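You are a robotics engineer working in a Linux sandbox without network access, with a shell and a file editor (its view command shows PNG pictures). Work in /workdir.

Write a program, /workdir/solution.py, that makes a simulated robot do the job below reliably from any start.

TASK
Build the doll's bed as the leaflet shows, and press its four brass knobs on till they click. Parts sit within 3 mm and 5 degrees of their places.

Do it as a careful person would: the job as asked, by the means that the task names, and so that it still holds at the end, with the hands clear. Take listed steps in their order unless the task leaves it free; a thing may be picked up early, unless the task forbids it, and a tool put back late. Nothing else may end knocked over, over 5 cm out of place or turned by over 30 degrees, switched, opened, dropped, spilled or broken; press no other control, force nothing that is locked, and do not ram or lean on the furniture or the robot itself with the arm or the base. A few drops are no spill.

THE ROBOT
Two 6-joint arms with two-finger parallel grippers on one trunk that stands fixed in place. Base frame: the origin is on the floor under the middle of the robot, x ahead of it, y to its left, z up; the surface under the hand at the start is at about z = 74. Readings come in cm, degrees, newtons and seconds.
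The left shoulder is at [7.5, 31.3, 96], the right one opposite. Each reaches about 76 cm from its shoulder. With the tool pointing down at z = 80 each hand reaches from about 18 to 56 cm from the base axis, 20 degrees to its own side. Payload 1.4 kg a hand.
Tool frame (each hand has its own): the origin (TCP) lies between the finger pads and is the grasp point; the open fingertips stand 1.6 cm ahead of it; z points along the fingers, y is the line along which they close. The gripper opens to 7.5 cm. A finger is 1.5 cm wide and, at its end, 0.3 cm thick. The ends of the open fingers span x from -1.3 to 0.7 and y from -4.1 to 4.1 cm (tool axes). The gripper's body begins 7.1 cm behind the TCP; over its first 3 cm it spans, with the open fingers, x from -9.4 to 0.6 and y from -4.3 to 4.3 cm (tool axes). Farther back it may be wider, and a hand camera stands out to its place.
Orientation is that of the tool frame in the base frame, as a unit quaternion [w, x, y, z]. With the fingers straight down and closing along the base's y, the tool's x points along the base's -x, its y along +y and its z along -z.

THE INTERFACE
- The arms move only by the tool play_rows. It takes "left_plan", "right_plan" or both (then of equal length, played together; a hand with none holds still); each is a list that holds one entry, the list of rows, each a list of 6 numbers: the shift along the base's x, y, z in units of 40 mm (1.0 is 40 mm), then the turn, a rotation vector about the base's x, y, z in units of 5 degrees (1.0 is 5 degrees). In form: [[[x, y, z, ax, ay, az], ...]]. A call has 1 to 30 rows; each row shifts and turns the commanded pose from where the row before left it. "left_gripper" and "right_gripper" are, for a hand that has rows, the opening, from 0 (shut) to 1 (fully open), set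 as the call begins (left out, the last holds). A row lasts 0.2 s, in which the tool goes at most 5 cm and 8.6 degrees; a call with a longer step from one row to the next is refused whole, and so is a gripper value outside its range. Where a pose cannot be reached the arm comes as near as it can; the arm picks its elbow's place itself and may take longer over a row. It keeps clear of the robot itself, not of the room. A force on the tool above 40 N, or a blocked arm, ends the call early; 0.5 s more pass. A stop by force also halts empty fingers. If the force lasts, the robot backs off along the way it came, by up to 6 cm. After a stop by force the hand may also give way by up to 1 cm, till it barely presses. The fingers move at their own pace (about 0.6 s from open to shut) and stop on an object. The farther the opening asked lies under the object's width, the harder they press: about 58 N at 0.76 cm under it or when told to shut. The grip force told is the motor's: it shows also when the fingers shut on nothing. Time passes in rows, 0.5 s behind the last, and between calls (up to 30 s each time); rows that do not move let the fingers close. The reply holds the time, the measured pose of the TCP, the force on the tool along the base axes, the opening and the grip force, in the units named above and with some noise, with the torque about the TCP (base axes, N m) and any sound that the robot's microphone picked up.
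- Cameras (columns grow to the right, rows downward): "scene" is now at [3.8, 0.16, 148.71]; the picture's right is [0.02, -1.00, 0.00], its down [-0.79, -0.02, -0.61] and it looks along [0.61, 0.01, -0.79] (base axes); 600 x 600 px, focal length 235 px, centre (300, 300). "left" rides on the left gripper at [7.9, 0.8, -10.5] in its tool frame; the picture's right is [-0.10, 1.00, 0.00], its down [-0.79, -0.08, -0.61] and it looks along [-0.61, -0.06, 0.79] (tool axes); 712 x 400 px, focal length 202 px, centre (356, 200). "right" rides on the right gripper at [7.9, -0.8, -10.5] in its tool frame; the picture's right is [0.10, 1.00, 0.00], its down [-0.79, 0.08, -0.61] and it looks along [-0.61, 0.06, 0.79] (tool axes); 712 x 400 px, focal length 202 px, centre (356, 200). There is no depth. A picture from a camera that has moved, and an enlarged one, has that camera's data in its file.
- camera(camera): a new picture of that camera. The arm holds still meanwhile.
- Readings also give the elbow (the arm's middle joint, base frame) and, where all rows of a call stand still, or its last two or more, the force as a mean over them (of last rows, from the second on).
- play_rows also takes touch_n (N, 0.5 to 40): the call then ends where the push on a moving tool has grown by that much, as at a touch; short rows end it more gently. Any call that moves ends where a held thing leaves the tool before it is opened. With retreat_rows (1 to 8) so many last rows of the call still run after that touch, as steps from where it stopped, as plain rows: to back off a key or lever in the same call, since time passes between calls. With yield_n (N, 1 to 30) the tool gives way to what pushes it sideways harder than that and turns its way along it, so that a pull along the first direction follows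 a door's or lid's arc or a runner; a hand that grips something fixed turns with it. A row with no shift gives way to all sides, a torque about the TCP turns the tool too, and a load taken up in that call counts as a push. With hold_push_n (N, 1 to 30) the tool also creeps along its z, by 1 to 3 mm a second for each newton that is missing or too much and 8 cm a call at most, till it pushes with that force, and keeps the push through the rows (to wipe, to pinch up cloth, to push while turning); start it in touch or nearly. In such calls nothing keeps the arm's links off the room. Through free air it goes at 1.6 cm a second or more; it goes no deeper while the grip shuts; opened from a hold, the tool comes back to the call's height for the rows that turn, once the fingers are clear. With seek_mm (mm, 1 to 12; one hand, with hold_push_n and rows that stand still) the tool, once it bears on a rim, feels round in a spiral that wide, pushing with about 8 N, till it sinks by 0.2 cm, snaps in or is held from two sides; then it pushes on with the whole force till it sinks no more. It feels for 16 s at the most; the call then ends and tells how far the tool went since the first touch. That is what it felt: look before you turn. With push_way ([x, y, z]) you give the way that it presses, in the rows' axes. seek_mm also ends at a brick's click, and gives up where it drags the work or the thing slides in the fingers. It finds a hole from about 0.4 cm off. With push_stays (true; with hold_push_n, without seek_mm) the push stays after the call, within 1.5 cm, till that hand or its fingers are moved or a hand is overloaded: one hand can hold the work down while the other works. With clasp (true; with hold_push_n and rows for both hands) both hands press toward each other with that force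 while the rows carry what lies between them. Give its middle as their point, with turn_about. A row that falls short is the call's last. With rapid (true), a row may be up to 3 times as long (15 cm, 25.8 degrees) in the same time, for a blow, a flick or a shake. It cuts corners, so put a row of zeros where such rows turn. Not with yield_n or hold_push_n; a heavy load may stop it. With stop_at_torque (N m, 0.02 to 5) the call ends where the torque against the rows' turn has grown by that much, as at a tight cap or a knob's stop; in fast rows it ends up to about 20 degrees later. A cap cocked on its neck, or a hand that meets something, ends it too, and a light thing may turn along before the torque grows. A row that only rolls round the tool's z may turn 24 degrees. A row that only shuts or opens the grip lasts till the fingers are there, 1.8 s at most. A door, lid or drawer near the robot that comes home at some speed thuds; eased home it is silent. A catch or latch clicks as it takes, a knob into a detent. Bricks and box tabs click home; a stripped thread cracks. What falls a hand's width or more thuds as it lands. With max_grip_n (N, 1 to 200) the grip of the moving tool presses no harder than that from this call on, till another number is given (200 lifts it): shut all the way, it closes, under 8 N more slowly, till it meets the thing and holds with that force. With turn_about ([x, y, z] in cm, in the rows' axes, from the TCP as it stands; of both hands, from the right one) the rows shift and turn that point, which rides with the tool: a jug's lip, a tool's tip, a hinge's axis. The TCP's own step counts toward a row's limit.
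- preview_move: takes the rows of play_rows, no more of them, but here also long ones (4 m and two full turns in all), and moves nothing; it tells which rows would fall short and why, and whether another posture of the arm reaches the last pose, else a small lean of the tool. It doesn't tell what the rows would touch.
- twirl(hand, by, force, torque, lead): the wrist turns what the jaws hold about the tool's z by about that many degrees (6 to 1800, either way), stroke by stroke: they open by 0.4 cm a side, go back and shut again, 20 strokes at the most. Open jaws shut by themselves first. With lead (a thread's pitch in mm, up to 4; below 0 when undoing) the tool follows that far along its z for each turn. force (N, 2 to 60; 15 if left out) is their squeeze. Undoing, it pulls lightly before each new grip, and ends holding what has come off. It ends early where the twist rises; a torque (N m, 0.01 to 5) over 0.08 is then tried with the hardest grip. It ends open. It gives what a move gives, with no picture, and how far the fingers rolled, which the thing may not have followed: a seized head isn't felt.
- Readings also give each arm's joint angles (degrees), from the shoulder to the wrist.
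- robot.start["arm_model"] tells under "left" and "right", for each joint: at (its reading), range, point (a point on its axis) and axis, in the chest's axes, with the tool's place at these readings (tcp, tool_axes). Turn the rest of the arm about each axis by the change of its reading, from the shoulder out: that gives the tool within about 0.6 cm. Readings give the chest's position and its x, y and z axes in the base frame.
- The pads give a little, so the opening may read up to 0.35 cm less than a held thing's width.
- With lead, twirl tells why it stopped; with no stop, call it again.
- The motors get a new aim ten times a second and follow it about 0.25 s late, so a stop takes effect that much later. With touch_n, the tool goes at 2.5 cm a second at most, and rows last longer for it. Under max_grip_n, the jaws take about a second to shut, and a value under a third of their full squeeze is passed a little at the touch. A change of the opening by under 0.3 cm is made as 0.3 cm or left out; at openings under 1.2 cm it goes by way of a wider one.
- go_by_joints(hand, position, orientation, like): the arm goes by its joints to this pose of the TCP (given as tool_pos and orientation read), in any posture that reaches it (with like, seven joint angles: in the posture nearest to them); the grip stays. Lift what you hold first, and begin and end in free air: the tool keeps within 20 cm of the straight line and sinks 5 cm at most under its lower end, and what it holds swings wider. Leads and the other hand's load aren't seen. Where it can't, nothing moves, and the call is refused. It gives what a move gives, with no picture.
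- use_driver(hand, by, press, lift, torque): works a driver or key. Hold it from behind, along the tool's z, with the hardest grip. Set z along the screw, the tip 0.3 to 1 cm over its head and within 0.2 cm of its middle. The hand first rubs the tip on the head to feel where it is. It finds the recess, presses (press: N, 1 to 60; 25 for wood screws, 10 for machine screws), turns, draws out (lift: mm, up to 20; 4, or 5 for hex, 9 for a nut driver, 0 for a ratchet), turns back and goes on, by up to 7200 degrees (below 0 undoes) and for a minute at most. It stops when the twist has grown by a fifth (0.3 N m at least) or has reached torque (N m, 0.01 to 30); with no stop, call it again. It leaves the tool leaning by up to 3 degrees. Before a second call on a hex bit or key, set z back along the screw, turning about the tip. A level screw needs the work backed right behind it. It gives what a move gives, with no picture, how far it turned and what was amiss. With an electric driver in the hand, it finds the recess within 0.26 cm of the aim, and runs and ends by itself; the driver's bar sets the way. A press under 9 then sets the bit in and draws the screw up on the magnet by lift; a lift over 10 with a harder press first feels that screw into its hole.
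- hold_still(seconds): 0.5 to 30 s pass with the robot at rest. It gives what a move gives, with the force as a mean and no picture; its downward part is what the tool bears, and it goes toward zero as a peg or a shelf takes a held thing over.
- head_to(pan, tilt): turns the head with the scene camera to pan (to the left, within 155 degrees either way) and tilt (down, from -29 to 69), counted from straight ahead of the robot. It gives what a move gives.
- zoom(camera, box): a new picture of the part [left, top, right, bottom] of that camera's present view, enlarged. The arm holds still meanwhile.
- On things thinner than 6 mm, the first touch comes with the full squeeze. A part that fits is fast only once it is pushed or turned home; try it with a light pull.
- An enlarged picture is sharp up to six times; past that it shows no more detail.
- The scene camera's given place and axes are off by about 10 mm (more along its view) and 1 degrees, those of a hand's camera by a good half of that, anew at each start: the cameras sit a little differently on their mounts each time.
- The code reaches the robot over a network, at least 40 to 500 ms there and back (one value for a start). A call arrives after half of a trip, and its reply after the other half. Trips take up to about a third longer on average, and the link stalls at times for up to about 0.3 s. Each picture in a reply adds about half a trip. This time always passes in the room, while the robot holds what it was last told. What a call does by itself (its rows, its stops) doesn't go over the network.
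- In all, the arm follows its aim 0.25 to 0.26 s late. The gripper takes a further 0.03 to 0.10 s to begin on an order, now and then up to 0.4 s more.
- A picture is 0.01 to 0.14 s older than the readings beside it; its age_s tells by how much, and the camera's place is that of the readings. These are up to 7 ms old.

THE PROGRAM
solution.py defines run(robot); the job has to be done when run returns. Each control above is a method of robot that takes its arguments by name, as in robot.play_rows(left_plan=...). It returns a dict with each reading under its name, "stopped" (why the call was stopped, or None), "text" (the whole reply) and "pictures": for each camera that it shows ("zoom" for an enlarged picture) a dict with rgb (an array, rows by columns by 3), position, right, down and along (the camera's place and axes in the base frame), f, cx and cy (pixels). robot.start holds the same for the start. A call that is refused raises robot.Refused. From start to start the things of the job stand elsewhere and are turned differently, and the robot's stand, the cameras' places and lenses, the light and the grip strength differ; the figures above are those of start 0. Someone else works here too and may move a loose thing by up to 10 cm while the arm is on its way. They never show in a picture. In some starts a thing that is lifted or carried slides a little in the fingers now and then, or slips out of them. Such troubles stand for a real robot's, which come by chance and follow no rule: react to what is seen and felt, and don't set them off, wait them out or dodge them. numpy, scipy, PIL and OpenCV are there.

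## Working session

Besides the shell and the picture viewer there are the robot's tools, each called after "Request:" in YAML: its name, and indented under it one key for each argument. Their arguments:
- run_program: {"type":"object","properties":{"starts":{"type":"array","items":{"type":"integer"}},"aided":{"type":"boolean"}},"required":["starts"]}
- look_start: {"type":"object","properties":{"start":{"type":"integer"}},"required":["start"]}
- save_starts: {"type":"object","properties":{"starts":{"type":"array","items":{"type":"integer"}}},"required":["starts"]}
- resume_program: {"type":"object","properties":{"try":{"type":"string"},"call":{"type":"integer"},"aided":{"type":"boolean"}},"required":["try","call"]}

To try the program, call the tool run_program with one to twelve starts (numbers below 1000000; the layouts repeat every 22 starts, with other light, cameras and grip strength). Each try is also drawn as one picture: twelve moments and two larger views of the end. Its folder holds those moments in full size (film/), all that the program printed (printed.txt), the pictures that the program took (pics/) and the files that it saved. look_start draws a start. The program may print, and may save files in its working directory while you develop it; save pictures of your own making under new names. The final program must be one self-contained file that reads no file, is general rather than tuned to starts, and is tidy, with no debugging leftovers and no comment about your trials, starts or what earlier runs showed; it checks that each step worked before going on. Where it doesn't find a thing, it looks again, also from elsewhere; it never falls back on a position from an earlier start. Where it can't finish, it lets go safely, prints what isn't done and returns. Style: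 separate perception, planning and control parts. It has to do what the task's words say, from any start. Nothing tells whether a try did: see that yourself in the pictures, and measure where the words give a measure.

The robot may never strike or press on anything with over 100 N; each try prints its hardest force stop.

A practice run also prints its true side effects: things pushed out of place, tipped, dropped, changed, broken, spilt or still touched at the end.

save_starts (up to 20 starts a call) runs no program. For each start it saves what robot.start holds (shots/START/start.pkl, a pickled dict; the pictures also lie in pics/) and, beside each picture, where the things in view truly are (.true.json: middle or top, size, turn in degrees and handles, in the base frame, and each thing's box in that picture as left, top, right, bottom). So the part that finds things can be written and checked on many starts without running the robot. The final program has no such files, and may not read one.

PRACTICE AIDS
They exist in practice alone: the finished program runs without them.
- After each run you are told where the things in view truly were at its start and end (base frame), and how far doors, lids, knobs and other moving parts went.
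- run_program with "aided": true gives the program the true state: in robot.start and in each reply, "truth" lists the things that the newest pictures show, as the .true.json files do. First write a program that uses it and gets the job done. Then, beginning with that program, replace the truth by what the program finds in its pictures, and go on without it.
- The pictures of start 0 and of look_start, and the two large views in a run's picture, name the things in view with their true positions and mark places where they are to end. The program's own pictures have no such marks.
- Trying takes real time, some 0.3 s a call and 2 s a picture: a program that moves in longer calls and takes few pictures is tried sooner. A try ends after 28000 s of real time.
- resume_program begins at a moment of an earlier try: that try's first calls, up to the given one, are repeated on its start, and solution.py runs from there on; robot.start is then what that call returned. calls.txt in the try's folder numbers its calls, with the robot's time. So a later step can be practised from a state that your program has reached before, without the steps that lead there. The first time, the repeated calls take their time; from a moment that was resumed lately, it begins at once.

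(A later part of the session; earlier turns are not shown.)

```bash
cd /workdir && cat src/i_hand.py
```

```text
# ======================================================================================
# Control: what a hand does with a part
# ======================================================================================

JOINT_SETS = np.array(list(itertools.product((False, True), repeat=6))[1:])


def best_nudge(rows, miss):
    """The step of the fewest and steadiest joints that takes away a miss (in tolerances)."""
    def trial(used):
        own, step = rows[:, used], np.zeros(6)
        step[used] = np.linalg.solve(own.T @ own + 0.15 * np.eye(used.sum()), own.T @ miss)
        left = miss - rows @ step
        scatter = np.sum((own * Drive.SCATTER[used]) ** 2)
        return left @ left + scatter + 0.15 * step @ step + 100 * max(0, np.abs(left).max() - 0.7), step

    return min(map(trial, JOINT_SETS), key=first)[1]


class Hand:
    GATE, BITES, DROP = 0.4, (0.45, 0.62), 0.3
    IN_GRIP = freedom((0.35, 0.06, 0.35), (0.8, 4, 0.8))
    BALL_IN_GRIP = freedom((0.25, 0.06, 0.25), 6)
    PUSHES, HARDER_PUSHES = (12, 18, 24, 29, 12, 24, 30), (35, 40, 46, 52)

    def __init__(self, world, planner, arm):
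        self.world, self.planner, self.arm, self.drive = world, planner, arm, arm.drive
        self.load, self.grasp, self.origin, self.taken_at = None, None, None, None

    # ---- moving -----------------------------------------------------------------------

    def _checked(self, stopped):
        """Takes in what a move did, and notices a lost part or a stop."""
        self.world.update()
        if self.load is not None and self.arm.opening < self.grasp.width - 0.45:
            part, self.load = self.load, None
            if part.slot is None:
                self.world.forget(part)
            else:
                part.set_loose(level_with_slot(part))
            raise Setback(f"the {part.kind} left the fingers")
        if stopped:
            raise Setback(f"the arm stopped: {stopped}")

    def _joints_for(self, pose):
        """The joint angles for a tool pose, or for one close by if the arm can't quite reach it."""
        calibration, linkage = self.arm.calibration, self.arm.linkage
        q = np.clip(calibration.solve(pose.p, pose.R, nearest=True), linkage.low + 0.5, linkage.high - 0.5)
        if calibration.pose(q).gap_to(pose)[0] > 0.8:
            raise Setback("a pose is out of reach")
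        return q

    def _reaches(self, pose):
        return self.arm.linkage.room(self.arm.calibration.solve(pose.p, pose.R)) > 0.5

    def travel(self, goal, opening=None):
        """Goes round everything to these joint angles."""
        widest = max(opening or 0, self.arm.opening)
        route = self.arm.linkage.room(goal) > 0.5 and self.planner.route(self.arm, goal, widest, self.load)
        if not route:
            raise Setback("no way is clear")
        self._checked(self.drive.travel(route, opening))

    def go_near(self, pose, opening=None):
        self.travel(self.planner.vantage(self.arm, pose, opening or self.arm.opening, self.load), opening)

    def glide(self, *poses, speed=1.1, opening=None):
        """Takes the tool along straight lines through these poses, by `speed` cm a row."""
        path = []
        for a, b in zip((self.arm.tool.pose, *poses), poses):
            shift, turn = a.gap_to(b)
            path += [self._joints_for(a.toward(b, share)) for share in eased(max(shift, turn / 4) / speed)]
        self._checked(self.drive.follow(path, opening))

    def rise(self, height):
        """Goes straight up, as far as the arm reaches."""
        tool = self.arm.tool.pose
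        within = list(filter(self._reaches, (tool.shifted(EZ * height * share) for share in (1, 0.8, 0.6, 0.4))))
        if within:
            self.glide(within[0])

    def rest(self):
        if np.abs(self.arm.q - rest_joints(self.arm)).max() > 5:
            self.travel(rest_joints(self.arm))

    def face(self, slot):
        """Turns the hand's camera on a joint from the side; returns whether it could."""
        q = self.planner.lookout(self.arm, slot)
        route = q is not None and self.planner.route(self.arm, q, FULL_OPENING)
        if route:
            self._checked(self.drive.travel(route, FULL_OPENING))
        return bool(route)

    def _motion(self, points):
        """How points that ride on the tool move for a degree of each joint."""
        J = self.arm.linkage.jacobian(self.arm.q + self.arm.calibration.error(self.arm.q))
        return J[:3].T + cross(J[3:].T[None], (points - self.arm.tool.pose.p)[:, None])

    def _miss(self, body, goal, keys, above=0.0):
        """How the joints move key points, and how far those are off, in tolerances.

        A body that is to wait `above` its goal has to be where the shoulder alone would take it there.
        """
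        points = body.pose(keys[:, :3])
        motion, miss = self._motion(points), goal(keys[:, :3]) - points
        if above:
            slant = motion[:, 1] / motion[:, 1, 2:] - EZ
            miss = miss - slant * miss[:, 2:] + EZ * above
            motion = motion - slant[:, None] * motion[..., 2:]
        rows = np.swapaxes(motion @ goal.R / keys[:, None, 3:], 1, 2).reshape(-1, 6)
        return rows, (miss @ goal.R / keys[:, 3:]).ravel()

    def error(self, body, goal, keys, above=0.0):
        return np.abs(self._miss(body, goal, keys, above)[1]).max()

    def steer(self, body, goal, keys, above=0.0, slack=1.0, tries=8):
        """Nudges the joints till a body is at its goal; returns how many nudges that took."""
        errors = []
        for count in range(tries):
            rows, miss = self._miss(body, goal, keys, above)
            errors.append(np.abs(miss).max() / slack)
            caught = count > 2 and min(errors[-3:]) > max(2.5, 0.8 * errors[-4])
            if caught or errors[-1] <= 1 + 0.04 * count:
                return count
            self._checked(self.drive.follow([self.arm.q + best_nudge(rows / slack, miss / slack)]))
        return tries

    def _drag(self, shift):
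        """Shifts the tool against friction: its aim runs on till it has followed."""
        q, start, way, lead = self.arm.q, self.arm.tool.pose, unit(shift), 0.0
        step = self._joints_for(start.shifted(way)) - q
        ready = np.select([step > 0.4, step < -0.4], list(q + self.drive.leads(q)), self.drive.idle(q))
        for _ in range(14):
            left = (start.p + shift - self.arm.tool.pose.p) @ way
            if left < 0.05:
                break
            lead += min(left, 0.2)
            self._checked(self.drive.play([ready + lead * step] * 2))
        self._checked(self.drive.play([self.drive.idle(self.arm.q)]))

    def _dip(self, body, level):
        """Takes a body's origin to a level by the shoulder alone, the steadiest way up or down."""
        sign = np.sign(level - body.pose.p[2])
        for count in range(4):
            way = level - body.pose.p[2]
            if way * sign < 0.12:
                break
            step = (way + sign * 0.2 * count) / self._motion(body.pose.p[None])[0, 1, 2]
            path = [self.arm.q + (0, step * share, 0, 0, 0, 0) for share in (0.5, 1)]
            self._checked(self.drive.follow(path, adapt=False))

    def _roomiest(self, poses, width, obstacles):
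        """The opening that leaves the fingers most room about a part of this width, and that room."""
        q = np.array([self.arm.calibration.solve(pose.p, pose.R) for pose in poses])
        openings = width + np.array([0.9, 1.2, 1.6, 2.1, 2.8])
        heights = np.array([self.planner.clearance(self.arm, q[0], opening, []) for opening in openings])
        openings = openings[~(heights < min(0.4, heights[0] - 0.03))]
        gaps = [min(np.nan_to_num(self.planner.clearance(self.arm, q, opening, obstacles, floor=False)).min(),
                    (opening - width) / 2) for opening in openings]
        return openings[np.argmax(gaps)], max(gaps)

    # ---- taking -----------------------------------------------------------------------

    def _approach(self, part, pick, span, lift):
        """Comes down till the open fingers stand about a part; returns False if they have no room or reach."""
        poses = [pick.shifted(EZ * lift * share) for share in (0, 0.3, 0.6)]
        if not all(map(self._reaches, poses)):
            return False
        board = [self.world.board] * bool(part.corners()[:, 2].min() < self.world.BOARD_LEVEL - 0.5)
        opening, room = self._roomiest(poses, span, self.planner.obstacles(part) + board)
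        if room < 0.05:
            return False
        stages = [min(lift, 3.2), 1.4] if room < 0.7 else []
        self.glide(pick.shifted(EZ * (lift - 0.6)), pick.shifted(EZ * (stages + [0])[0]), opening=opening)
        for height, below in zip(stages, stages[1:] + [0]):
            self.steer(self.arm.tool, pick.shifted(EZ * height), FINGER_KEYS, slack=1.2, tries=3)
            self.glide(pick.shifted(EZ * below), speed=0.6)
        self.steer(self.arm.tool, pick, FINGER_KEYS, tries=6)
        if self.error(self.arm.tool, pick, FINGER_KEYS) > 2.5:
            self.rise(lift)
            raise Setback(f"something keeps the fingers from the {part.kind}")
        if board and self.arm.tool.pose.p[2] > pick.p[2] + 0.15:
            self._dip(self.arm.tool, self.arm.tool.pose.p[2] + 0.2)
        return True

    def _close_on(self, part, grasp, pick):
        self._checked(self.drive.grip(0))
        if not (1 if grasp.rough else grasp.width - 0.4) < self.arm.opening < grasp.width + 0.35:
            self._checked(self.drive.grip(grasp.span + 1.2))
            self.rise(self.planner.LIFT)
            raise Setback(f"the fingers didn't get the {part.kind}")
        off = self.arm.tool.pose.twist_to(pick).reshape(2, 3) @ self.arm.tool.pose.R
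        part.parent, part.local = self.arm.tool, Pose(off[0] * (1, 0, 1), rot_vec(off[1] * EY)) @ grasp.local.inv
        part.doubt = self.BALL_IN_GRIP if part.kind == "knob" else self.IN_GRIP
        self.load, self.origin = part, part.pose if grasp.rough else pick @ grasp.local.inv
        self.grasp, self.taken_at = Grasp(grasp.local, min(grasp.width, self.arm.opening + 0.05), 0), self.arm.tool.pose

    def take(self, carry):
        """Picks a part up; returns False if a close look finds it lying otherwise than planned for."""
        part, grasp, lift = carry.part, carry.grasp, self.planner.LIFT
        expected = part.pose
        self.go_near(carry.pick.shifted(EZ * lift), grasp.span + 2)
        if not self.world.inspect(part, self.arm):
            raise Setback(f"the {part.kind} isn't where it was")
        found = nearest_twin(part.kind, part.pose, expected)
        shift, turn = expected.gap_to(found)
        pick = found @ expected.inv @ carry.pick
        if shift > 2 or turn > 15 or not self._approach(part, pick, grasp.span, lift):
            return False
        self._close_on(part, grasp, pick)
        self.rise(lift)
        if part.kind in ("slat", "rail") and self.world.check_grip(part, self.arm) > 1.8:
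            raise Setback(f"the {part.kind} is held too far from where it should be")
        return True

    def _stand_over(self, carry, opening):
        """Looks at a part of the bed from just above; returns the tool's pose for working on it."""
        part, expected = carry.part, carry.part.pose
        self.go_near(carry.pick.shifted(EZ * self.planner.LOW_LIFT), opening)
        if self.world.study(self.arm, part.corners()).quality(part) < self.world.POOR + 0.2 * (part.kind == "knob"):
            if part.kind == "knob":
                self.world.forget(part)
            raise Setback(f"the {part.kind} isn't where it was put")
        if part.kind == "knob":
            return carry.pick.shifted(part.pose.p - expected.p)
        return nearest_twin(part.kind, part.pose, expected) @ expected.inv @ carry.pick

    def _reach_for(self, carry):
        """Brings the open fingers about a part of the bed; returns the tool's pose for it."""
        pick = self._stand_over(carry, carry.grasp.width + 2.4)
        if not self._approach(carry.part, pick, carry.grasp.width, self.planner.LOW_LIFT):
            raise Setback(f"the fingers can't get about the {carry.part.kind}")
        self.steer(self.arm.tool, pick, FINGER_KEYS, slack=0.6, tries=4)
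        return pick

    # ---- putting ----------------------------------------------------------------------

    def _tool_for(self, pose, height=0.0):
        return nearest_twin(self.load.kind, pose, self.load.pose).shifted(EZ * height) @ self.load.local.inv

    def bring(self, pose, height):
        """Carries the held part to some height over a pose."""
        tool = pose.shifted(EZ * height) @ self.load.local.inv
        shift, turn = self.arm.tool.pose.gap_to(tool)
        if norm((tool.p - self.arm.tool.pose.p)[:2]) < 1.5 and turn < 10:
            self.glide(tool)
        else:
            self.go_near(tool)

    def let_go(self, settled, height):
        """Opens the fingers and draws them up; the part is expected to come to rest at a pose."""
        part, tool = self.load, self.arm.tool.pose
        poses = [tool.shifted(EZ * height * share) for share in (0, 0.3, 0.6)]
        opening, _ = self._roomiest(poses, self.grasp.width, self.planner.obstacles(part))
        self.load = None
        part.set_loose(settled, 2.5)
        self._checked(self.drive.grip(opening))
        if abs(tool.R[2, 1]) > 0.4:  # the lower finger would take the part up again
            self.glide(tool.shifted(-1.6 * tool.R[:, 2]))
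        self.rise(height)

    def set_down(self, carry):
        part, lift = self.load, self.planner.LIFT
        self.bring(carry.release, lift)
        self.world.look(self.arm, {part: part.doubt})
        goal = self._tool_for(carry.release)
        self.glide(goal.shifted(EZ * (lift - 1)), goal)
        self.steer(self.arm.tool, goal, FINGER_KEYS * (1, 1, 1, 2, 3, 1), tries=3)
        self.let_go(carry.settled, lift)

    def _study(self, slot):
        """Looks closely at the held part and its joint."""
        part = self.load
        focus = np.vstack([joint_points(part.kind, pose) for pose in (slot.gate, part.pose)])
        for leeway in (1, 3):
            fit = self.world.study(self.arm, focus, {part: part.doubt * leeway})
            if min(fit.quality(body) for body in [part] + [s.part for s in slot.supports]) > self.world.POOR:
                return
        raise Setback(f"the {part.kind} or its joint isn't where it should show")

    def _gate(self, slot):
        return nearest_twin(slot.kind, slot.gate, self.load.pose)

    def _line_up(self, slot):
        """Brings the held part to wait just over its gate; returns whether a look finds it about there."""
        part, keys, errors = self.load, JOINT_KEYS[slot.kind], [np.inf]
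        lift, above = (EZ * self.DROP, 0) if part.family == "end" else (0, self.GATE)
        for count in range(6):
            if self.steer(part, self._gate(slot).shifted(lift), keys, above):
                self._study(slot)
            errors.append(self.error(part, self._gate(slot).shifted(lift), keys, above))
            if errors[-1] < 1.4 + 0.15 * count or errors[-1] > 0.8 * errors[-2] > 2.8:
                break
        return errors[-1] < 3.5

    def _enter(self, slot):
        """Lowers the held part a little way through its gate; returns whether it went in."""
        part = self.load
        for bite in self.BITES:
            self._dip(part, slot.gate.p[2] - bite)
            self._study(slot)
            gate = self._gate(slot)
            off = (joint_points(part.kind, part.pose) - joint_points(part.kind, gate)) @ gate.R
            if off[:, 2].max() < -0.22 and np.abs(off[:, :2]).max() < 0.45:
                return True
            if off[:, 2].max() > -0.08:
                break
        self._dip(part, gate.p[2] + self.GATE)
        self._study(slot)
        return False

    def _insert(self, slot):
        """Takes the held part from over its slot into its joint; returns whether it went."""
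        part, clear = self.load, slot.top - slot.entry + 0.9
        self.drive.refresh()
        self._study(slot)
        self.glide(self._tool_for(slot.gate, clear + 1.0), self._tool_for(slot.gate, clear + 0.1))
        self._study(slot)
        self.steer(part, self._gate(slot), JOINT_KEYS[slot.kind], clear, slack=2.2, tries=4)
        for _ in range(4):
            if not self._line_up(slot):
                return False
            if part.family == "end" or self._enter(slot):
                return True
        return False

    def _back_out(self, slot):
        """Lifts the held part clear of its joint; if the bed comes along, puts both back."""
        part, low = self.load, self.arm.tool.pose
        self.rise(max(slot.pose.p[2] + slot.hover - part.pose.p[2], 0.5))
        fit = self.world.study(self.arm, joint_points(part.kind, slot.gate), {part: part.doubt * 2})
        if any(fit.quality(support.part) < self.world.POOR for support in slot.supports):
            self.glide(low)
            self.let_go(part.pose, self.planner.LIFT)
            raise Setback(f"the {part.kind} stuck in its joint")

    def seat(self, slot):
        """Puts the held part in its slot and lets go, or else lifts it clear; returns which."""
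        part, inside = self.load, False
        try:
            inside = self._insert(slot)
        finally:
            if self.load is not None and not inside:
                self._back_out(slot)
        if inside:
            height = part.pose.p[2] - slot.pose.p[2]
            if part.family == "panel":
                for level in np.linspace(height, 0.6, int(height / 3) + 2)[1:]:
                    self.glide(self._tool_for(slot.pose, level), speed=0.6)
            self.let_go(nearest_twin(part.kind, slot.pose, part.pose), self.planner.LIFT - 1.5 * (part.kind == "knob"))
        return inside

    # ---- working on the bed -----------------------------------------------------------

    def shunt(self, carry, slot):
        """Slides a rail along the ends' notches till it drops, or presses it down if it rides on nothing.

        The fingers stand off-centre about a tooth and close by steps; the rail falls away from under them.
        """
        rail, tool, opening = carry.part, self.arm.tool, carry.grasp.width + 1.8
        pick = self._stand_over(carry, opening)
        slide = slot.slide(rail.pose)
        pick = pick if slide is None else pick.shifted(slide)
        self.glide(pick.shifted(EZ * 2.2), pick.shifted(EZ * 1.1))
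        self.steer(tool, pick, FINGER_KEYS, above=0.9, slack=0.7, tries=5)
        if slide is None:
            self._dip(tool, pick.p[2] - 0.3 - (rail.pose.p - slot.pose.p)[2])
        else:
            self._dip(tool, pick.p[2])
            for room in (1.4, 1.0, 0.6, 0.2, 0.7):
                self._checked(self.drive.grip(carry.grasp.width + room))
        self.rise(self.planner.LIFT)

    def square(self, carry, slot):
        """Shifts the end in a slot sideways into line: lifts it there, or drags it by its panel."""
        part, end, before = carry.part, slot.part, carry.part.pose
        self._close_on(part, carry.grasp, self._reach_for(carry))
        part.place(nearest_twin(part.kind, part.pose, before), self.arm.tool)
        try:
            for _ in range(5):
                self._study(part.slot)
                if abs(skew(slot)) < 0.06:
                    break
                if part is end:
                    self.steer(end, slot.pose.shifted(EZ * self.DROP), JOINT_KEYS[end.kind], tries=4)
                else:
                    play = end.pose.inv(part.pose.p)[0]
                    self._drag(-skew(slot) * slot.pose.R[:, 0])
                    end.local = end.local @ Pose(EX * (end.pose.inv(part.pose.p)[0] - play))
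        finally:
            if self.load is not None:
                self.let_go(level_with_slot(part), self.planner.LIFT)

    def press(self, carry, earlier):
        """Takes a knob that stands on its peg from above and bears down on it till it clicks.

        A knob that is cocked jams under any force, so a new grip comes before a harder push.
        """
        self._reach_for(carry)
        self._checked(self.drive.grip(0))
        held = self.arm.opening
        if abs(held - carry.grasp.width) < 0.4:
            self.drive.bear_down(self.PUSHES + self.HARDER_PUSHES[:earlier])
        self._checked(self.drive.grip(carry.grasp.width + 2))
        self.rise(self.planner.LOW_LIFT + 1)
        if held < 1:
            self.world.forget(carry.part)
            raise Setback("the knob isn't on its peg")
```

```bash
cd /workdir && cat src/j_job.py
```

```text
# ======================================================================================
# The job
# ======================================================================================

class Job:
    SETBACKS, TRIES, PRESSES = 7, 24, 7
    SKEW = 0.22
    CLOSER_SKEW = {"short panel": 0.1, None: 0.15}  # while the short end can still be lifted, and at the end

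    def __init__(self, robot):
        link = Link(robot)
        self.world = World(link, [Drive(link, side) for side in ("left", "right")])
        self.planner = Planner(self.world)
        self.hands = {arm: Hand(self.world, self.planner, arm) for arm in self.world.arms}
        self.clearings, self.presses, self.squarings = (collections.Counter() for _ in range(3))
        self.clicked = set()

    @property
    def stage(self):
        return sum(slot.part is not None for slot in self.planner.slots)

    def rest(self, but=None):
        for arm, hand in self.hands.items():
            if arm is not but:
                hand.rest()

    def hand(self, arm):
        """One arm's hand, with the other arm out of its way."""
        self.rest(but=arm)
        return self.hands[arm]

    def prepare(self):
        """Finds the board and the parts, and how the arms and their cameras truly stand."""
        world = self.world
        for arm in world.arms:
            arm.drive.anchor(arm.q - (0, 8, 0, 0, 0, 0))
            arm.drive.travel([rest_joints(arm)], FULL_OPENING)
        if not world.first_survey():
            raise Setback("the board isn't in sight")
        for arm in world.arms:
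            side = np.sign(arm.linkage.base[1])
            for k, (x, y, z, yaw) in enumerate(((40, side * 10, 102, -side * 30),
                                                (42, np.clip(world.board.pose.p[1], -8, 8) + side * 28, 97, 0))):
                self.hand(arm).travel(arm.calibration.solve(np.array([x, y, z]), leaning(10, yaw)))
                picture = world.link.picture(arm.side)
                if k == 0:
                    arm.fit_camera([world.start_pictures[arm.side], picture])
                view = View(picture, arm.camera)
                world.fit([view])
                world.find_missing(view)
        self.planner.choose_site()
        world.bed.local = self.planner.slots[0].pose.toward(self.planner.slots[1].pose, 0.5)

    def search(self, kind):
        """Looks for a missing part with each hand from above."""
        world = self.world
        for arm, y, x in itertools.product(world.arms, (30, 8, 52), (40, 28)):
            q = arm.calibration.solve(np.array([x, y * np.sign(arm.linkage.base[1]), 103]), leaning(5))
            if world.missing(kind) and arm.linkage.room(q) > 3 and self.planner.route(arm, q, arm.opening):
                self.hand(arm).travel(q)
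                world.find_missing(world.look(arm), every_way=True)

    def put_away(self, hand):
        """Puts what a hand holds on the felt, or a panel back in its holder."""
        part = hand.load
        if part is not None and part.family == "panel":
            slot = holder_slot(part.kind, hand.origin)
            hand.bring(slot.pose, slot.hover)
            if not hand.seat(slot):
                raise Setback(f"the {part.kind} doesn't go back in its holder")
        elif part is not None:
            hand.set_down(self.planner.put_aside(part, hand.arm, hand.origin, hand.taken_at))

    def take_stock(self):
        """After a setback: empties the hands, draws them back and checks where everything is."""
        for arm, hand in self.hands.items():
            if hand.load is not None:
                self.put_away(self.hand(arm))
        self.rest()
        self.world.survey()

    def check(self, part, slot, arm):
        """Looks whether a part that was let go sits in its slot; if it seems not to, again from the side."""
        expected = part.pose
        if not (self.world.confirm(part, slot, arm) or slot.guides(part.pose)):
            seen = part.pose
            self.hands[arm].face(slot)
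            part.place(expected)
            if not (self.world.confirm(part, slot, arm) or slot.guides(part.pose)):
                part.place(seen)
                raise Setback(f"the {slot.name} isn't in its place")

    def move(self, carry, slot):
        """Takes a part to a free place, or to its slot while the other hand's camera watches.

        Returns False if the move has to be planned anew.
        """
        hand = self.hand(carry.arm)
        if not hand.take(carry):
            return False
        if carry.settled is not None:
            hand.set_down(carry)
            return True
        hand.bring(carry.release, slot.hover)
        for arm, other in self.hands.items():
            if other is not hand and slot.kind != "tall end" and other.face(slot):
                self.world.look(arm)
        if not any(hand.seat(slot) for _ in range(3)):
            raise Setback(f"the {slot.name} doesn't go in")
        self.check(carry.part, slot, carry.arm)
        return True

    def make_room(self, parts):
        """Moves one of these parts out of the bed's way; returns whether it tried to."""
        for part in parts:
            slot = self.planner.last_slot(part.kind)
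            carry = self.clearings[part] < 6 and self.planner.next_carry([part], slot, for_long=True)
            if carry:
                self.clearings[part] += 1
                self.clearings[part] += 2 * self.move(carry, slot)
                return True
        return False

    def fill(self, slot):
        """Makes one move toward filling a slot; until the frame stands, parts in its way go first."""
        planner, loose = self.planner, self.world.loose
        blocking = list(filter(planner.in_the_way, loose())) if slot in planner.slots[:4] else []
        urgent = [part for part in blocking if part.kind == slot.kind]
        carry = planner.next_carry(urgent, slot) or planner.next_carry(loose(slot.kind), slot)
        if self.make_room([part for part in blocking if not (carry and part is carry.part)]):
            return
        if carry is None:
            for part in loose(slot.kind):
                if part.corners()[:, 2].min() < self.world.BOARD_LEVEL + 1:
                    self.world.forget(part)
            self.search(slot.kind)
            raise Setback(f"no {slot.kind} was within reach")
        self.move(carry, slot)

    def riders(self, slot):
        return [part for part in self.world.loose(slot.kind) if slot.guides(part.pose)]

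    def shunt(self, slot):
        """Works the rail that lies in the ends' notches toward its seat."""
        carry = self.planner.handle(self.riders(slot)[0])
        if carry is None:
            raise Setback(f"the {slot.name} can't be reached")
        self.hand(carry.arm).shunt(carry, slot)
        self.check(carry.part, slot, carry.arm)

    def square(self, slot):
        """Brings the short end back in line with the tall one."""
        panel = [other for other in self.planner.slots if other.kind == "short panel" and other.part]
        held = (panel + [slot])[0]
        carry = self.planner.handle(held.part)
        self.squarings[self.stage] += 1
        if carry is None:
            raise Setback(f"the {held.name} can't be reached")
        try:
            self.hand(carry.arm).square(carry, slot)
        finally:
            if held.part is not None and held.part.parent is None:
                self.check(carry.part, held, carry.arm)

    def press(self, slot):
        knob, clicks = slot.part, self.world.link.clicks
        carry = self.planner.handle(knob)
        if carry is None:
            raise Setback(f"the {slot.name} can't be reached from above")
        try:
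            self.hand(carry.arm).press(carry, self.presses[knob])
        finally:
            if self.world.link.clicks > clicks:
                self.clicked.add(knob)
        self.presses[knob] += 1
        self.world.study(carry.arm, knob.corners())

    def unclicked(self):
        """The slots whose knob stands on its peg, but hasn't been heard to snap on."""
        return [slot for slot in self.planner.slots
                if slot.kind == "knob" and slot.part and slot.part not in self.clicked]

    def next_step(self):
        """The first thing that the bed still needs, as a method and a slot; or None."""
        slots = self.planner.slots
        empty = [slot for slot in slots if slot.part is None]
        for slot in self.unclicked():
            if self.presses[slot.part] < self.PRESSES:
                return self.press, slot
        if empty and self.riders(empty[0]):
            return self.shunt, empty[0]
        closer = self.CLOSER_SKEW.get(empty[0].kind if empty else None, self.SKEW)
        if slots[0].part and slots[1].part and abs(skew(slots[1])) > (
                closer if self.squarings[self.stage] < 2 else self.SKEW):
            return self.square, slots[1]
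        return (self.fill, empty[0]) if empty else None

    def build(self):
        """Builds the bed in the leaflet's order, till it is done or a step has failed too often."""
        self.prepare()
        setbacks, tries, unsure = collections.Counter(), collections.Counter(), False
        while unsure or self.next_step():
            stage = self.stage
            tries[stage] += 1
            if setbacks[stage] > self.SETBACKS or tries[stage] > self.TRIES:
                return
            try:
                if unsure:
                    self.take_stock()
                else:
                    step, slot = self.next_step()
                    step(slot)
                unsure = False
            except Setback as setback:
                print(f"Setback: {setback}.")
                setbacks[stage] += 1
                unsure = True

    def undone(self):
        """What the bed still lacks, in words."""
        slots = self.planner.slots
        if not slots:
            return ["nothing is built"]
        lacks = [f"the {slot.name} isn't in" for slot in slots if slot.part is None]
        lacks += [f"the {slot.name} hasn't clicked" for slot in self.unclicked()]
        askew = slots[0].part and slots[1].part and abs(skew(slots[1])) > 0.3
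        return lacks + ["the bed is askew"] * bool(askew)

    def withdraw(self):
        """Leaves the hands empty and clear of the bed, as far as that can be done."""
        for hand in self.hands.values():
            try:
                self.put_away(hand)
                hand.rest()
            except Setback as setback:
                print(f"Setback: {setback}.")


def run(robot):
    job = Job(robot)
    try:
        job.build()
    except Setback as setback:
        print(f"Setback: {setback}.")
    job.withdraw()
    lacks = job.undone()
    print("Not done: " + "; ".join(lacks) + "." if lacks else "The bed is built and all four knobs have clicked.")
```

```bash
cd /workdir && cat src/g_plan.py
```

```text
# ======================================================================================
# Planning: reach, clearance, routes and the order of moves
# ======================================================================================

class Carry:
    """One pick and put: the tool's pose at the pick, and the part's pose when let go."""

    def __init__(self, part, arm, grasp, pick, release, cost):
        self.part, self.arm, self.grasp, self.pick, self.release = part, arm, grasp, pick, release
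        self.cost, self.settled = cost, None


def cheapest(carries):
    return min((carry for carry in carries if carry), key=lambda carry: carry.cost, default=None)


def gap_between(part, bodies):
    balls = part.solid.balls
    return (box_gaps(part.pose(balls[:, :3]), bodies) - balls[:, 3]).min()


def stacked(poses):
    return np.array([pose.p for pose in poses]), np.array([pose.R for pose in poses])


def chained(a, b):
    """Each pose of one stack chained with each of another."""
    return (a[0][..., None, :] + np.einsum("...ij,nj->...ni", a[1], b[0]), a[1][..., None, :, :] @ b[1])


class Planner:
    LIFT, LOW_LIFT, FALL = 5.0, 2.8, 0.2
    PLAY = 0.55
    LOW_MARGIN, HIGH_MARGIN = np.array([4, 4, 15, 4, 4, 4]), np.array([4, 4, 9, 4, 4, 4])
    TRANSIT_GAP = 2.2
    BEAM = screen((-6, 6, -10, 10, 0, 70))  # along the scene camera's line of sight

    def __init__(self, world):
        self.world = world
        behind = BOARD_HALF[0] + 2
        keep_out = screen((behind, 70, -25, 25, -1, 8), (behind + 2, 70, -25, 25, -1, 27),
                          (behind + 2, 70, -80, 80, -1, 4), (-60, 70, -100, -70, -1, 100))
        self.fixtures = [Frame(Pose(), world.board, keep_out),
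                         Frame(Pose(), None, screen(*(np.transpose(b).ravel() for b in TRUNK_BOXES)))]
        self.slots = []

    def obstacles(self, *without):
        return [thing for thing in self.world.things if thing not in without] + self.fixtures

    def last_slot(self, kind):
        return [slot for slot in self.slots if slot.kind == kind][-1]

    def ghosts(self, slots):
        """The parts that the bed still lacks, as bodies in their places."""
        return [Frame(slot.pose, None, SOLIDS[slot.kind]) for slot in slots if slot.part is None]

    def _gaps(self, centres, radii, obstacles, floor):
        """Least distance of each set of balls from the obstacles and from what they stand on."""
        flat = centres.reshape(-1, 3)
        low, high = flat.min(0), flat.max(0)
        near = [body for body in obstacles if norm(np.clip(middle := body.pose(body.solid.centre), low, high) - middle)
                < body.solid.radius + 10]
        gaps = box_gaps(centres, near)
        if floor:
            table = centres[..., 2] - self.world.board.pose.p[2] + BOARD_THICK
            gaps = np.minimum(gaps, np.minimum(table, box_gaps(centres, [self.world.board])) + 0.15)
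        return (gaps - radii).min(-1)

    def clearance(self, arm, q, opening, obstacles, load=None, floor=True):
        """Least gap of the arm at these readings; its bulkier parts count as larger than they are."""
        places, axes = arm.calibration.chain(q)
        hand = gripper_balls(opening)
        hand[:, 3] += 0.5 * (hand[:, 2] < -4.5)
        if load is not None:
            hand = np.vstack([hand, np.c_[load.local(load.solid.balls[:, :3]), load.solid.balls[:, 3]]])
        sets = [(places[-1], axes[-1], hand)] + [(places[k], axes[k], balls + (0, 0, 0, 1))
                                                 for k, balls in LINK_BALLS.items()]
        centres = np.concatenate([p[..., None, :] + balls[:, :3] @ np.swapaxes(R, -1, -2) for p, R, balls in sets], -2)
        return self._gaps(centres, np.concatenate([balls[:, 3] for *_, balls in sets]), obstacles, floor)

    def _strain(self, arm, q):
        room = np.minimum(q - arm.linkage.low - self.LOW_MARGIN, arm.linkage.high - self.HIGH_MARGIN - q)
        room = np.nan_to_num(room, nan=-1).min(-1)
        return np.where(room > 0, ramp(room, 14, 0), np.inf)

    def rate(self, arm, p, R, opening, width, rise, obstacles=None):
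        """Cost of coming down by `rise` to each tool pose and closing there; without obstacles, an estimate."""
        cost = np.full(p.shape[:-1], np.inf)
        corners = box(-0.5, 0.6, -opening / 2, opening / 2, TIP_Z, TIP_Z)[::2]
        corners = np.vstack([corners, box(-9.8, 0.6, -4.9, 4.9, -5.4, -5.4)[::2], (12, 0, -10.5)])
        lowest = p[..., 2] + (R[..., 2, :] @ corners.T).min(-1)
        pick = (lowest > floor_at(self.world.board, p[..., 0], p[..., 1]) - 0.9 * (obstacles is not None)) & (R[..., 2, 2] < 0.3)
        p, R = p[pick], R[pick]
        qs = [arm.calibration.solve(p + EZ * rise * share, R) for share in (0, 1)]
        own = np.maximum(*(self._strain(arm, q) for q in qs))
        own += ramp(np.linalg.norm(p - arm.linkage.base, axis=1), 40, 70) + np.nan_to_num(ramp(qs[0][:, 2], 50, 37))
        within = np.isfinite(own)
        if obstacles is not None and within.any():
            low, high = (q[within] for q in qs)
            gap = self.clearance(arm, np.array([low, (2 * low + high) / 3, high]), opening, obstacles).min(0)
            gap = np.minimum(gap, self.clearance(arm, low, width, []))
            own[within] += np.where(gap > 0.2, 2 * ramp(gap, 0.55, 0.2), np.inf)
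        cost[pick] = own
        return cost

    def options(self, arm, kind, grasps, poses, rise, obstacles=None, picking=False):
        """For each pose of a part and each grasp: the least cost, and the symmetry that gives it."""
        turns, extra = zip(*symmetries(kind))
        p, R = chained(chained(stacked(poses), stacked(turns)),
                       stacked([grasp.approach if picking else grasp.local for grasp in grasps]))
        jaws = [((grasp.span if picking else grasp.width) + 2 * self.PLAY, grasp.width) for grasp in grasps]
        cost = np.zeros(p.shape[:-1])
        for jaw in set(jaws):
            same = np.all(np.equal(jaws, jaw), 1)
            cost[..., same] = self.rate(arm, p[:, :, same], R[:, :, same], *jaw, rise, obstacles)
        cost += np.array(extra)[:, None]
        return cost.min(1), cost.argmin(1)

    def picks(self, part, arm, grasps, obstacles, rise=LIFT):
        """The grasps that can take a part as it lies, each with its cost and tool pose, best first."""
        if not grasps:
            return []
        cost, turn = self.options(arm, part.kind, grasps, [part.pose], rise, obstacles, picking=True)
        turns = symmetries(part.kind)
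        return sorted(((c + grasp.cost, grasp, part.pose @ turns[k][0] @ grasp.approach)
                       for c, k, grasp in zip(cost[0], turn[0], grasps) if np.isfinite(c)), key=first)

    def _carry(self, part, arm, picks, pose, rise, obstacles):
        if not picks:
            return None
        put, turn = self.options(arm, part.kind, [grasp for _, grasp, _ in picks], [pose], rise, obstacles)
        k = np.argmin(total := put[0] + [cost for cost, _, _ in picks])
        release = pose @ symmetries(part.kind)[turn[0, k]][0]
        return Carry(part, arm, *picks[k][1:], release, total[k]) if np.isfinite(total[k]) else None

    @staticmethod
    def _grasps(part, rough):
        return (rough_grasps if rough else grasps_of)(part.kind, nearest_roll(part.kind, part.pose))

    def direct(self, part, slot, rough=False, ghosts=(), exact=True):
        """The cheapest way of taking a part to its slot in one grip, or None."""
        if rough and part.kind == "knob":
            return None
        grasps = self._grasps(part, rough)
        at_pick, at_put = (self.obstacles(*w) + list(ghosts) if exact else None for w in ((), (part,)))
        return cheapest(self._carry(part, arm, self.picks(part, arm, grasps, at_pick), slot.pose,
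                                    HOVER[part.kind], at_put) for arm in self.world.arms)

    def handle(self, part, ghosts=()):
        """The best grasp on a part of the bed, to press it or to shift it; or None."""
        grasps, obstacles = grasps_of(part.kind), self.obstacles()
        if part.kind == "knob":
            grasps = pressing_grasps()
        elif part.kind == "rail":
            grasps, obstacles = straddling_grasps(), self.obstacles(part)
        return cheapest(Carry(part, arm, grasp, tool, part.pose, cost) for arm in self.world.arms for cost, grasp, tool
                        in self.picks(part, arm, grasps, obstacles + list(ghosts), self.LOW_LIFT)[:1])

    def room_before(self, kind):
        """What the bed takes up on the felt by the time that parts of a kind have their turn."""
        if family(kind) == "end" or kind == "rail" and self.slots[1].part is None:
            return self.ghosts(self.slots[:{"tall end": 0, "short end": 1, "rail": 2}[kind]])
        middle = self.slots[0].pose.toward(self.slots[1].pose, 0.5)
        return [Frame(middle, None, screen((-9.6, 9.6, -16.1, 16.1, 0, 7.5)))] + self.ghosts(self.slots[:2])

    def _spots(self, part, obstacles, count=300):
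        """Free places on the felt, each as the pose of letting go, the pose after, and a cost."""
        random, board, solid = np.random.default_rng(0), self.world.board.pose, part.solid
        roll = nearest_roll(part.kind, part.pose)
        if part.kind == "knob":
            rolls, count = [(90, 90)], count // 2
        elif part.family == "end" or roll == 0:
            rolls = [(0, 0)]
        else:
            rolls = [(roll - 53 * np.sign(roll), roll - 90 * np.sign(roll)), (roll, roll)]
        tries = count * (60 if part.kind == "rail" else 15)
        shares = random.random((tries, 2)) ** (1.6, 1)
        middles = board(np.c_[2 - BOARD_HALF + shares * (2 * BOARD_HALF - (9, 4)), np.zeros(tries)])
        yaws = random.uniform(0, 360, tries)
        lying = resting(part.kind, rot(EX, rolls[0][1]), 0, 0, 0)
        spread = lying(solid.balls[:, :3]) @ np.swapaxes(spin(2, yaws), 1, 2)
        borne = middles[:, None] + spread * (0.7 if part.kind in ("slat", "rail") else 1)
        inside = np.all(np.abs(board.inv(borne)[..., :2]) < BOARD_HALF - 2, (1, 2))
        gaps = np.zeros(tries)
        gaps[inside] = np.min([box_gaps((middles[:, None] + spread)[inside] + EZ * rise, obstacles) - solid.balls[:, 3]
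                               for rise in (0, self.LIFT)], (0, 2))
        spots = []
        for k in np.flatnonzero(gaps > (3.5 if len(rolls) > 1 else 1.8))[:count]:
            angles = rolls[k % len(rolls)]
            release, after = (resting(part.kind, rot(EZ, yaws[k]) @ rot(EX, angle), *middles[k]) for angle in angles)
            spots.append((release.shifted(EZ * self.FALL * (1 + (angles[0] != angles[1]))), after,
                          1.5 * ramp(gaps[k], 6, 1.8)))
        return spots

    def park(self, part, slot, rough=False, for_long=False):
        """A carry to a free place from which the part goes best to its slot, or None."""
        arms, kind = self.world.arms, part.kind
        picks = [self.picks(part, arm, self._grasps(part, rough), self.obstacles()) for arm in arms]
        bed = self.room_before(kind) if for_long else []
        spots = self._spots(part, self.obstacles(part) + bed) if any(picks) and part.family != "panel" else []
        if not spots:
            return None
        release, settled, crowding = zip(*spots)
        earlier = self.ghosts(self.slots[:self.slots.index(slot)])
        fixed = self.obstacles(*self.world.loose(), self.world.holder) + earlier
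        seated = Part(kind, slot.pose)
        puts = [self.picks(seated, arm, grasps_of(kind), fixed, HOVER[kind]) for arm in arms]

        def legs(ends, poses):
            cost = np.full((len(arms), len(poses)), np.inf)
            for k, (arm, own) in enumerate(zip(arms, ends)):
                if own:
                    before, grasps, _ = zip(*own[:14])
                    cost[k] = (self.options(arm, kind, grasps, poses, self.LIFT)[0] + before).min(1)
            return cost

        there, onward = legs(picks, release), legs(puts, settled)
        away = np.array([[norm((pose.p - arm.linkage.base)[:2]) for pose in settled] for arm in arms])
        detour = (12 + away.max(0) / 20 + 10 * ramp(away.min(0), 44, 62)
                  + [abs(nearest_roll(kind, pose)) / 15 * (kind != "knob") for pose in settled])
        hopeful, safe = (there.min(0) + ahead + crowding for ahead in (np.minimum(onward.min(0), detour), detour))
        best = None
        for k in dict.fromkeys([*np.argsort(hopeful)[:40], *np.argsort(safe)[:20]]):
            if hopeful[k] >= (best.cost - 0.7 if best else np.inf):
                continue
            a, b = there[:, k].argmin(), onward[:, k].argmin()
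            carry = self._carry(part, arms[a], picks[a][:30], release[k], self.LIFT, self.obstacles(part))
            after = Part(kind, settled[k])
            if carry and not (for_long and self.in_the_way(after)):
                again = self.picks(after, arms[b], [grasp for _, grasp, _ in puts[b]],
                                   self.obstacles(part) + earlier + [after])
                ahead = {grasp: cost - grasp.cost for cost, grasp, _ in puts[b]}
                carry.settled = settled[k]
                carry.cost += min([detour[k]] + [cost + ahead[grasp] for cost, grasp, _ in again]) + crowding[k]
                best = cheapest((best, carry))
        return best

    def put_aside(self, part, arm, origin, taken_at):
        """A carry that takes a held part to a free place on the felt, or back to where it lay.

        Where its grip allows neither, the tool goes back to where it took the part.
        """
        grasp, obstacles = Grasp(part.local.inv, arm.opening, 0), self.obstacles(part)
        aloft = 50 * (origin.p[2] > self.world.BOARD_LEVEL + 2.5)
        spots = [((taken_at @ part.local).shifted(EZ * 2 * self.FALL), origin, 99),
                 (origin.shifted(EZ * self.FALL), origin, 1.5 + aloft)]
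        spots += self._spots(part, obstacles + self.room_before(part.kind))
        cost, turn = self.options(arm, part.kind, [grasp], [spot[0] for spot in spots], self.LIFT, obstacles)
        k = np.argmin(cost[:, 0] + [spot[2] for spot in spots])
        carry = Carry(part, arm, grasp, None, spots[k][0] @ symmetries(part.kind)[turn[k, 0]][0], cost[k, 0])
        carry.settled = spots[k][1]
        return carry

    def next_carry(self, parts, slot, for_long=False):
        """The best next move toward filling a slot with one of these parts, or None."""
        best = None
        for parking, rough, extra in ((False, False, 0), (True, False, 2), (False, True, 2), (True, True, 5)):
            if best and best.cost < extra + 3 or for_long and not parking:
                continue
            carry = cheapest(self.park(part, slot, rough, for_long) if parking else self.direct(part, slot, rough)
                             for part in parts)
            if carry:
                carry.cost += 2 * parking
            best = cheapest((best, carry))
        return best

    def in_the_way(self, part):
        """Whether a loose part lies in the bed's room, or so near that it couldn't be taken later."""
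        room = self.room_before(part.kind)
        gap = gap_between(part, room)
        if part.family in ("panel", "holder") or gap > 12:
            return False
        if gap < (4 if part.family == "end" else 1.2):
            return True
        turn = self.slots.index(self.last_slot(part.kind)) - (part.kind == "rail" and self.slots[1].part is None)
        before = [Frame(slot.actual, None, SOLIDS[slot.kind]) for slot in self.slots[:turn]]
        now, then = (min([9] + [pick[0] for arm in self.world.arms for pick in
                                self.picks(part, arm, self._grasps(part, False), self.fixtures + bed)[:1]])
                     for bed in ([], before))
        return then > now + 3 or then == 9

    def choose_site(self):
        """Lays the bed along the board's near edge, where it takes the fewest moves to build."""
        board, ranked = self.world.board.pose, []
        for y in np.arange(-26, 26.1, 1.5):
            self.slots = bed_slots(board @ Pose((10.4 - BOARD_HALF[0], y, 0)))
            if max(abs(slot.pose.p[1]) for slot in self.slots[:2]) < 40:
                ranked.append((self._site_cost(), self.slots))
        ranked.sort(key=first)
        best = (np.inf, ranked[0][1])
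        for cost, self.slots in ranked:
            if cost < best[0]:
                best = min(best, (cost + self._reach_cost(), self.slots), key=first)
        self.slots = best[1]

    def _site_cost(self):
        cost = 0.0
        for thing in self.world.things:
            weight = {"rail": 8, "end": 0, "panel": 100, "holder": 100}.get(thing.family, 4)
            if weight:
                gap = gap_between(thing, self.room_before(thing.kind))
                cost += weight * ramp(gap, 3.0 if weight == 100 else 6.0, 1.2)
            if thing.family in ("end", "rail", "slat"):
                carry = self.direct(thing, self.last_slot(thing.kind), exact=False)
                cost += min(carry.cost if carry else np.inf, 6)
        return cost

    def _reach_cost(self):
        """The cost of the steps that leave no choice: the far rail, the panels and the far knobs."""
        ends, rail = self.ghosts(self.slots[:2]), Part("rail", self.slots[2].pose)
        costs = [min([60] + [pick[0] for arm in self.world.arms for pick in
                             self.picks(rail, arm, grasps_of("rail"), ends + self.fixtures, HOVER["rail"])[:1]])]
        things, self.world.parts = self.world.parts, self.world.loose("tall panel") + self.world.loose("short panel")
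        for slot in self.slots[9:11]:
            for panel in self.world.loose(slot.kind):
                carry = self.direct(panel, slot, ghosts=ends)
                costs.append(carry.cost if carry else 60)
                self.world.parts = [part for part in self.world.parts if part is not panel]
        for slot in self.slots[11:13]:
            carry = self.handle(Part("knob", slot.pose), ends)
            costs.append(1.5 * carry.cost if carry else 60)
        self.world.parts = things
        return sum(costs)

    def vantage(self, arm, pose, opening, load=None):
        """Joint angles at or near a tool pose, with room for the errors that only a look takes away."""
        offsets = np.mgrid[-3:3.1:1.5, -3:3.1:1.5, 0:4.1:2].reshape(3, -1).T
        offsets = offsets[np.argsort(np.linalg.norm(offsets, axis=1))]
        q = arm.calibration.solve(pose.p + offsets * np.array([1, 0.5])[:, None, None], pose.R + 0 * offsets[..., None])
        within = np.all(arm.linkage.room(q) > 2, 0)
        if not within.any():
            return q[0, 0]
        gaps, midway = self.clearance(arm, q[:, within], opening, self.obstacles(load), load)
        merit = np.minimum(gaps, self.TRANSIT_GAP + 0.3) - 0.15 * np.linalg.norm(offsets[within], axis=1)
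        merit -= 1.5 * ramp(q[0, within, 2], 40, 24)
        return q[0, within][np.argmax(merit - 5 * (midway < min(gaps[0], 1.0) - 0.1))]

    def _other_arm(self, arm):
        return [body for other in self.world.arms if other is not arm for body in other.bodies]

    def lookout(self, arm, slot):
        """Joint angles from which the idle arm's camera sees a joint from the side, or None."""
        focus = joint_points(slot.kind, slot.gate) + EZ * 0.3
        middle, side = focus.mean(0), np.sign(arm.linkage.base[1])
        bearing, height, away, roll, askance = (values.ravel() for values in np.meshgrid(
            side * np.arange(45, 151, 15), (15, 25, 35, 47), (30, 38, 48, 60), (-45, 0, 45), (-32, 0, 32)))
        R = spin(2, bearing + 180) @ spin(1, 90 + height) @ spin(2, roll)
        ways, R = -R[..., 2], R @ spin(0, askance) @ rot(EY, 18)
        eyes = middle + ways * away[:, None]
        q = arm.calibration.solve(eyes - R @ arm.camera.local.p, R)
        sight = unit(self.world.scene.pose.p - middle)
        merit = np.linalg.norm(cross(ways, sight), axis=1) * np.minimum(1, 42 / away) - 0.15 * self._strain(arm, q)
        merit -= 0.05 * (askance != 0)
        q, eyes, merit = (values[np.isfinite(merit)] for values in (q, eyes, merit))
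        if not len(q):
            return None
        working = self._other_arm(arm)
        screens = working + [part for part in self.world.parts
                             if part.slot and part.slot not in slot.supports]
        points, eyes = np.tile(focus, (len(q), 1)), np.repeat(eyes, len(focus), 0)
        hidden = np.any([body.solid.hides(body.pose.inv(points), body.pose.inv(eyes), 0.4) for body in screens], 0)
        merit -= 0.6 * hidden.reshape(len(q), -1).mean(1) + 0.0008 * np.abs(q - arm.q).max(1)
        lowered = [Frame(body.pose.shifted(-EZ * HOVER[slot.kind]), None, body.solid) for body in working]
        beam = Frame(Pose(middle, swing(EZ, sight)), None, self.BEAM)
        rooms = [self.clearance(arm, q, arm.opening, bodies, floor=False)
                 for bodies in (self.obstacles(), working + lowered, [beam])]
        merit -= 0.2 * ramp(rooms[1], 9, 5) + 0.3 * ramp(rooms[2], 3, -2)
        clear = (rooms[0] > 3) & (rooms[1] > 5) & (rooms[2] > -2)
        return q[clear][np.argmax(merit[clear])] if clear.any() else None

    def route(self, arm, goal, opening, load=None):
        """Joint waypoints from where the arm is to a goal, clear of everything; or None."""
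        overhung = [body for body in self.fixtures[:1] if load is not None and gap_between(load, [body]) < 0.5]
        obstacles = [body for body in self.obstacles(load) if body not in overhung] + self._other_arm(arm)
        start = arm.q
        ends = self.clearance(arm, np.array([start, goal]), opening, obstacles, load)
        tools = [arm.calibration.pose(q) for q in (start, goal)]

        def raised(q, tool):
            upward = [arm.calibration.solve(tool.p + EZ * rise, tool.R) for rise in (4, 9, 15, 22)]
            upward = [[node] for node in upward if arm.linkage.room(node) > 3]
            tipped = [nodes + [(nodes or [q])[0] - (0, angle, 0, 0, 0, 0)]
                      for nodes in [[]] + upward[:2] for angle in (12, 24, 36)]
            outward = [[q + (angle * np.sign(arm.linkage.base[1]), 0, 0, 0, 0, 0)] for angle in (15, 30)]
            return [[q] + nodes for nodes in [[]] + upward + tipped + outward]

        def shortfall(a, b):
            key = a.tobytes() + b.tobytes()
            if key not in checked:
                qs = np.linspace(a, b, int(np.abs(b - a).max() / 2) + 2)
                places = arm.calibration.chain(qs)[0][-1]
                needed = np.min([gap - 0.15 + 0.25 * np.maximum(np.linalg.norm(places - tool.p, axis=1) - 4, 0)
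                                 for gap, tool in zip(ends, tools)], 0)
                checked[key] = np.max(np.minimum(needed, self.TRANSIT_GAP)
                                      - self.clearance(arm, qs, opening, obstacles, load))
            return checked[key]

        checked, paths = {}, []
        for a, b in itertools.product(raised(start, tools[0]), raised(goal, tools[1])):
            paths += [a + b[::-1], a + [rest_joints(arm)] + b[::-1]]
        paths.sort(key=lambda path: np.sum(np.linalg.norm(np.diff(path, axis=0) * (1, 1, 1, .6, .5, .3), axis=1) + 5))
        for allowed in (0.0, 0.7):
            for path in paths:
                legs = sorted(zip(path, path[1:]), key=lambda leg: np.abs(leg[1] - leg[0]).max())
                if all(shortfall(a, b) <= allowed for a, b in legs):
                    return path[1:]
        return wander(start, goal, lambda a, b: arm.linkage.room(b) > 0.5 and shortfall(a, b) <= 0.3)


def wander(start, goal, passable):
    """Waypoints from a start to a goal, found by growing a tree of free legs from each; or None."""
    random, trees = np.random.default_rng(0), ([[start]], [[goal]])
    for count in range(500):
        own, other = trees[count % 2], trees[1 - count % 2]
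        aim = random.normal(start + random.random() * (goal - start), 25)
        branch = min(own, key=lambda path: norm(path[-1] - aim))
        node = branch[-1] + unit(aim - branch[-1]) * random.uniform(5, 25)
        if passable(branch[-1], node):
            own.append(branch + [node])
            facing = min(other, key=lambda path: norm(path[-1] - node))
            if passable(node, facing[-1]):
                path, route = (own[-1] + facing[::-1])[::-1 if count % 2 else 1], []
                while len(path) > 1:
                    path = path[max([1] + [k for k in range(2, len(path)) if passable(path[0], path[k])]):]
                    route.append(path[0])
                return route
    return None


def rest_joints(arm):
    """Drawn back and up, so that the scene camera sees the whole board."""
    return np.array([5 * np.sign(arm.linkage.base[1]), -35, 85, 75, 0, 0.0])
```

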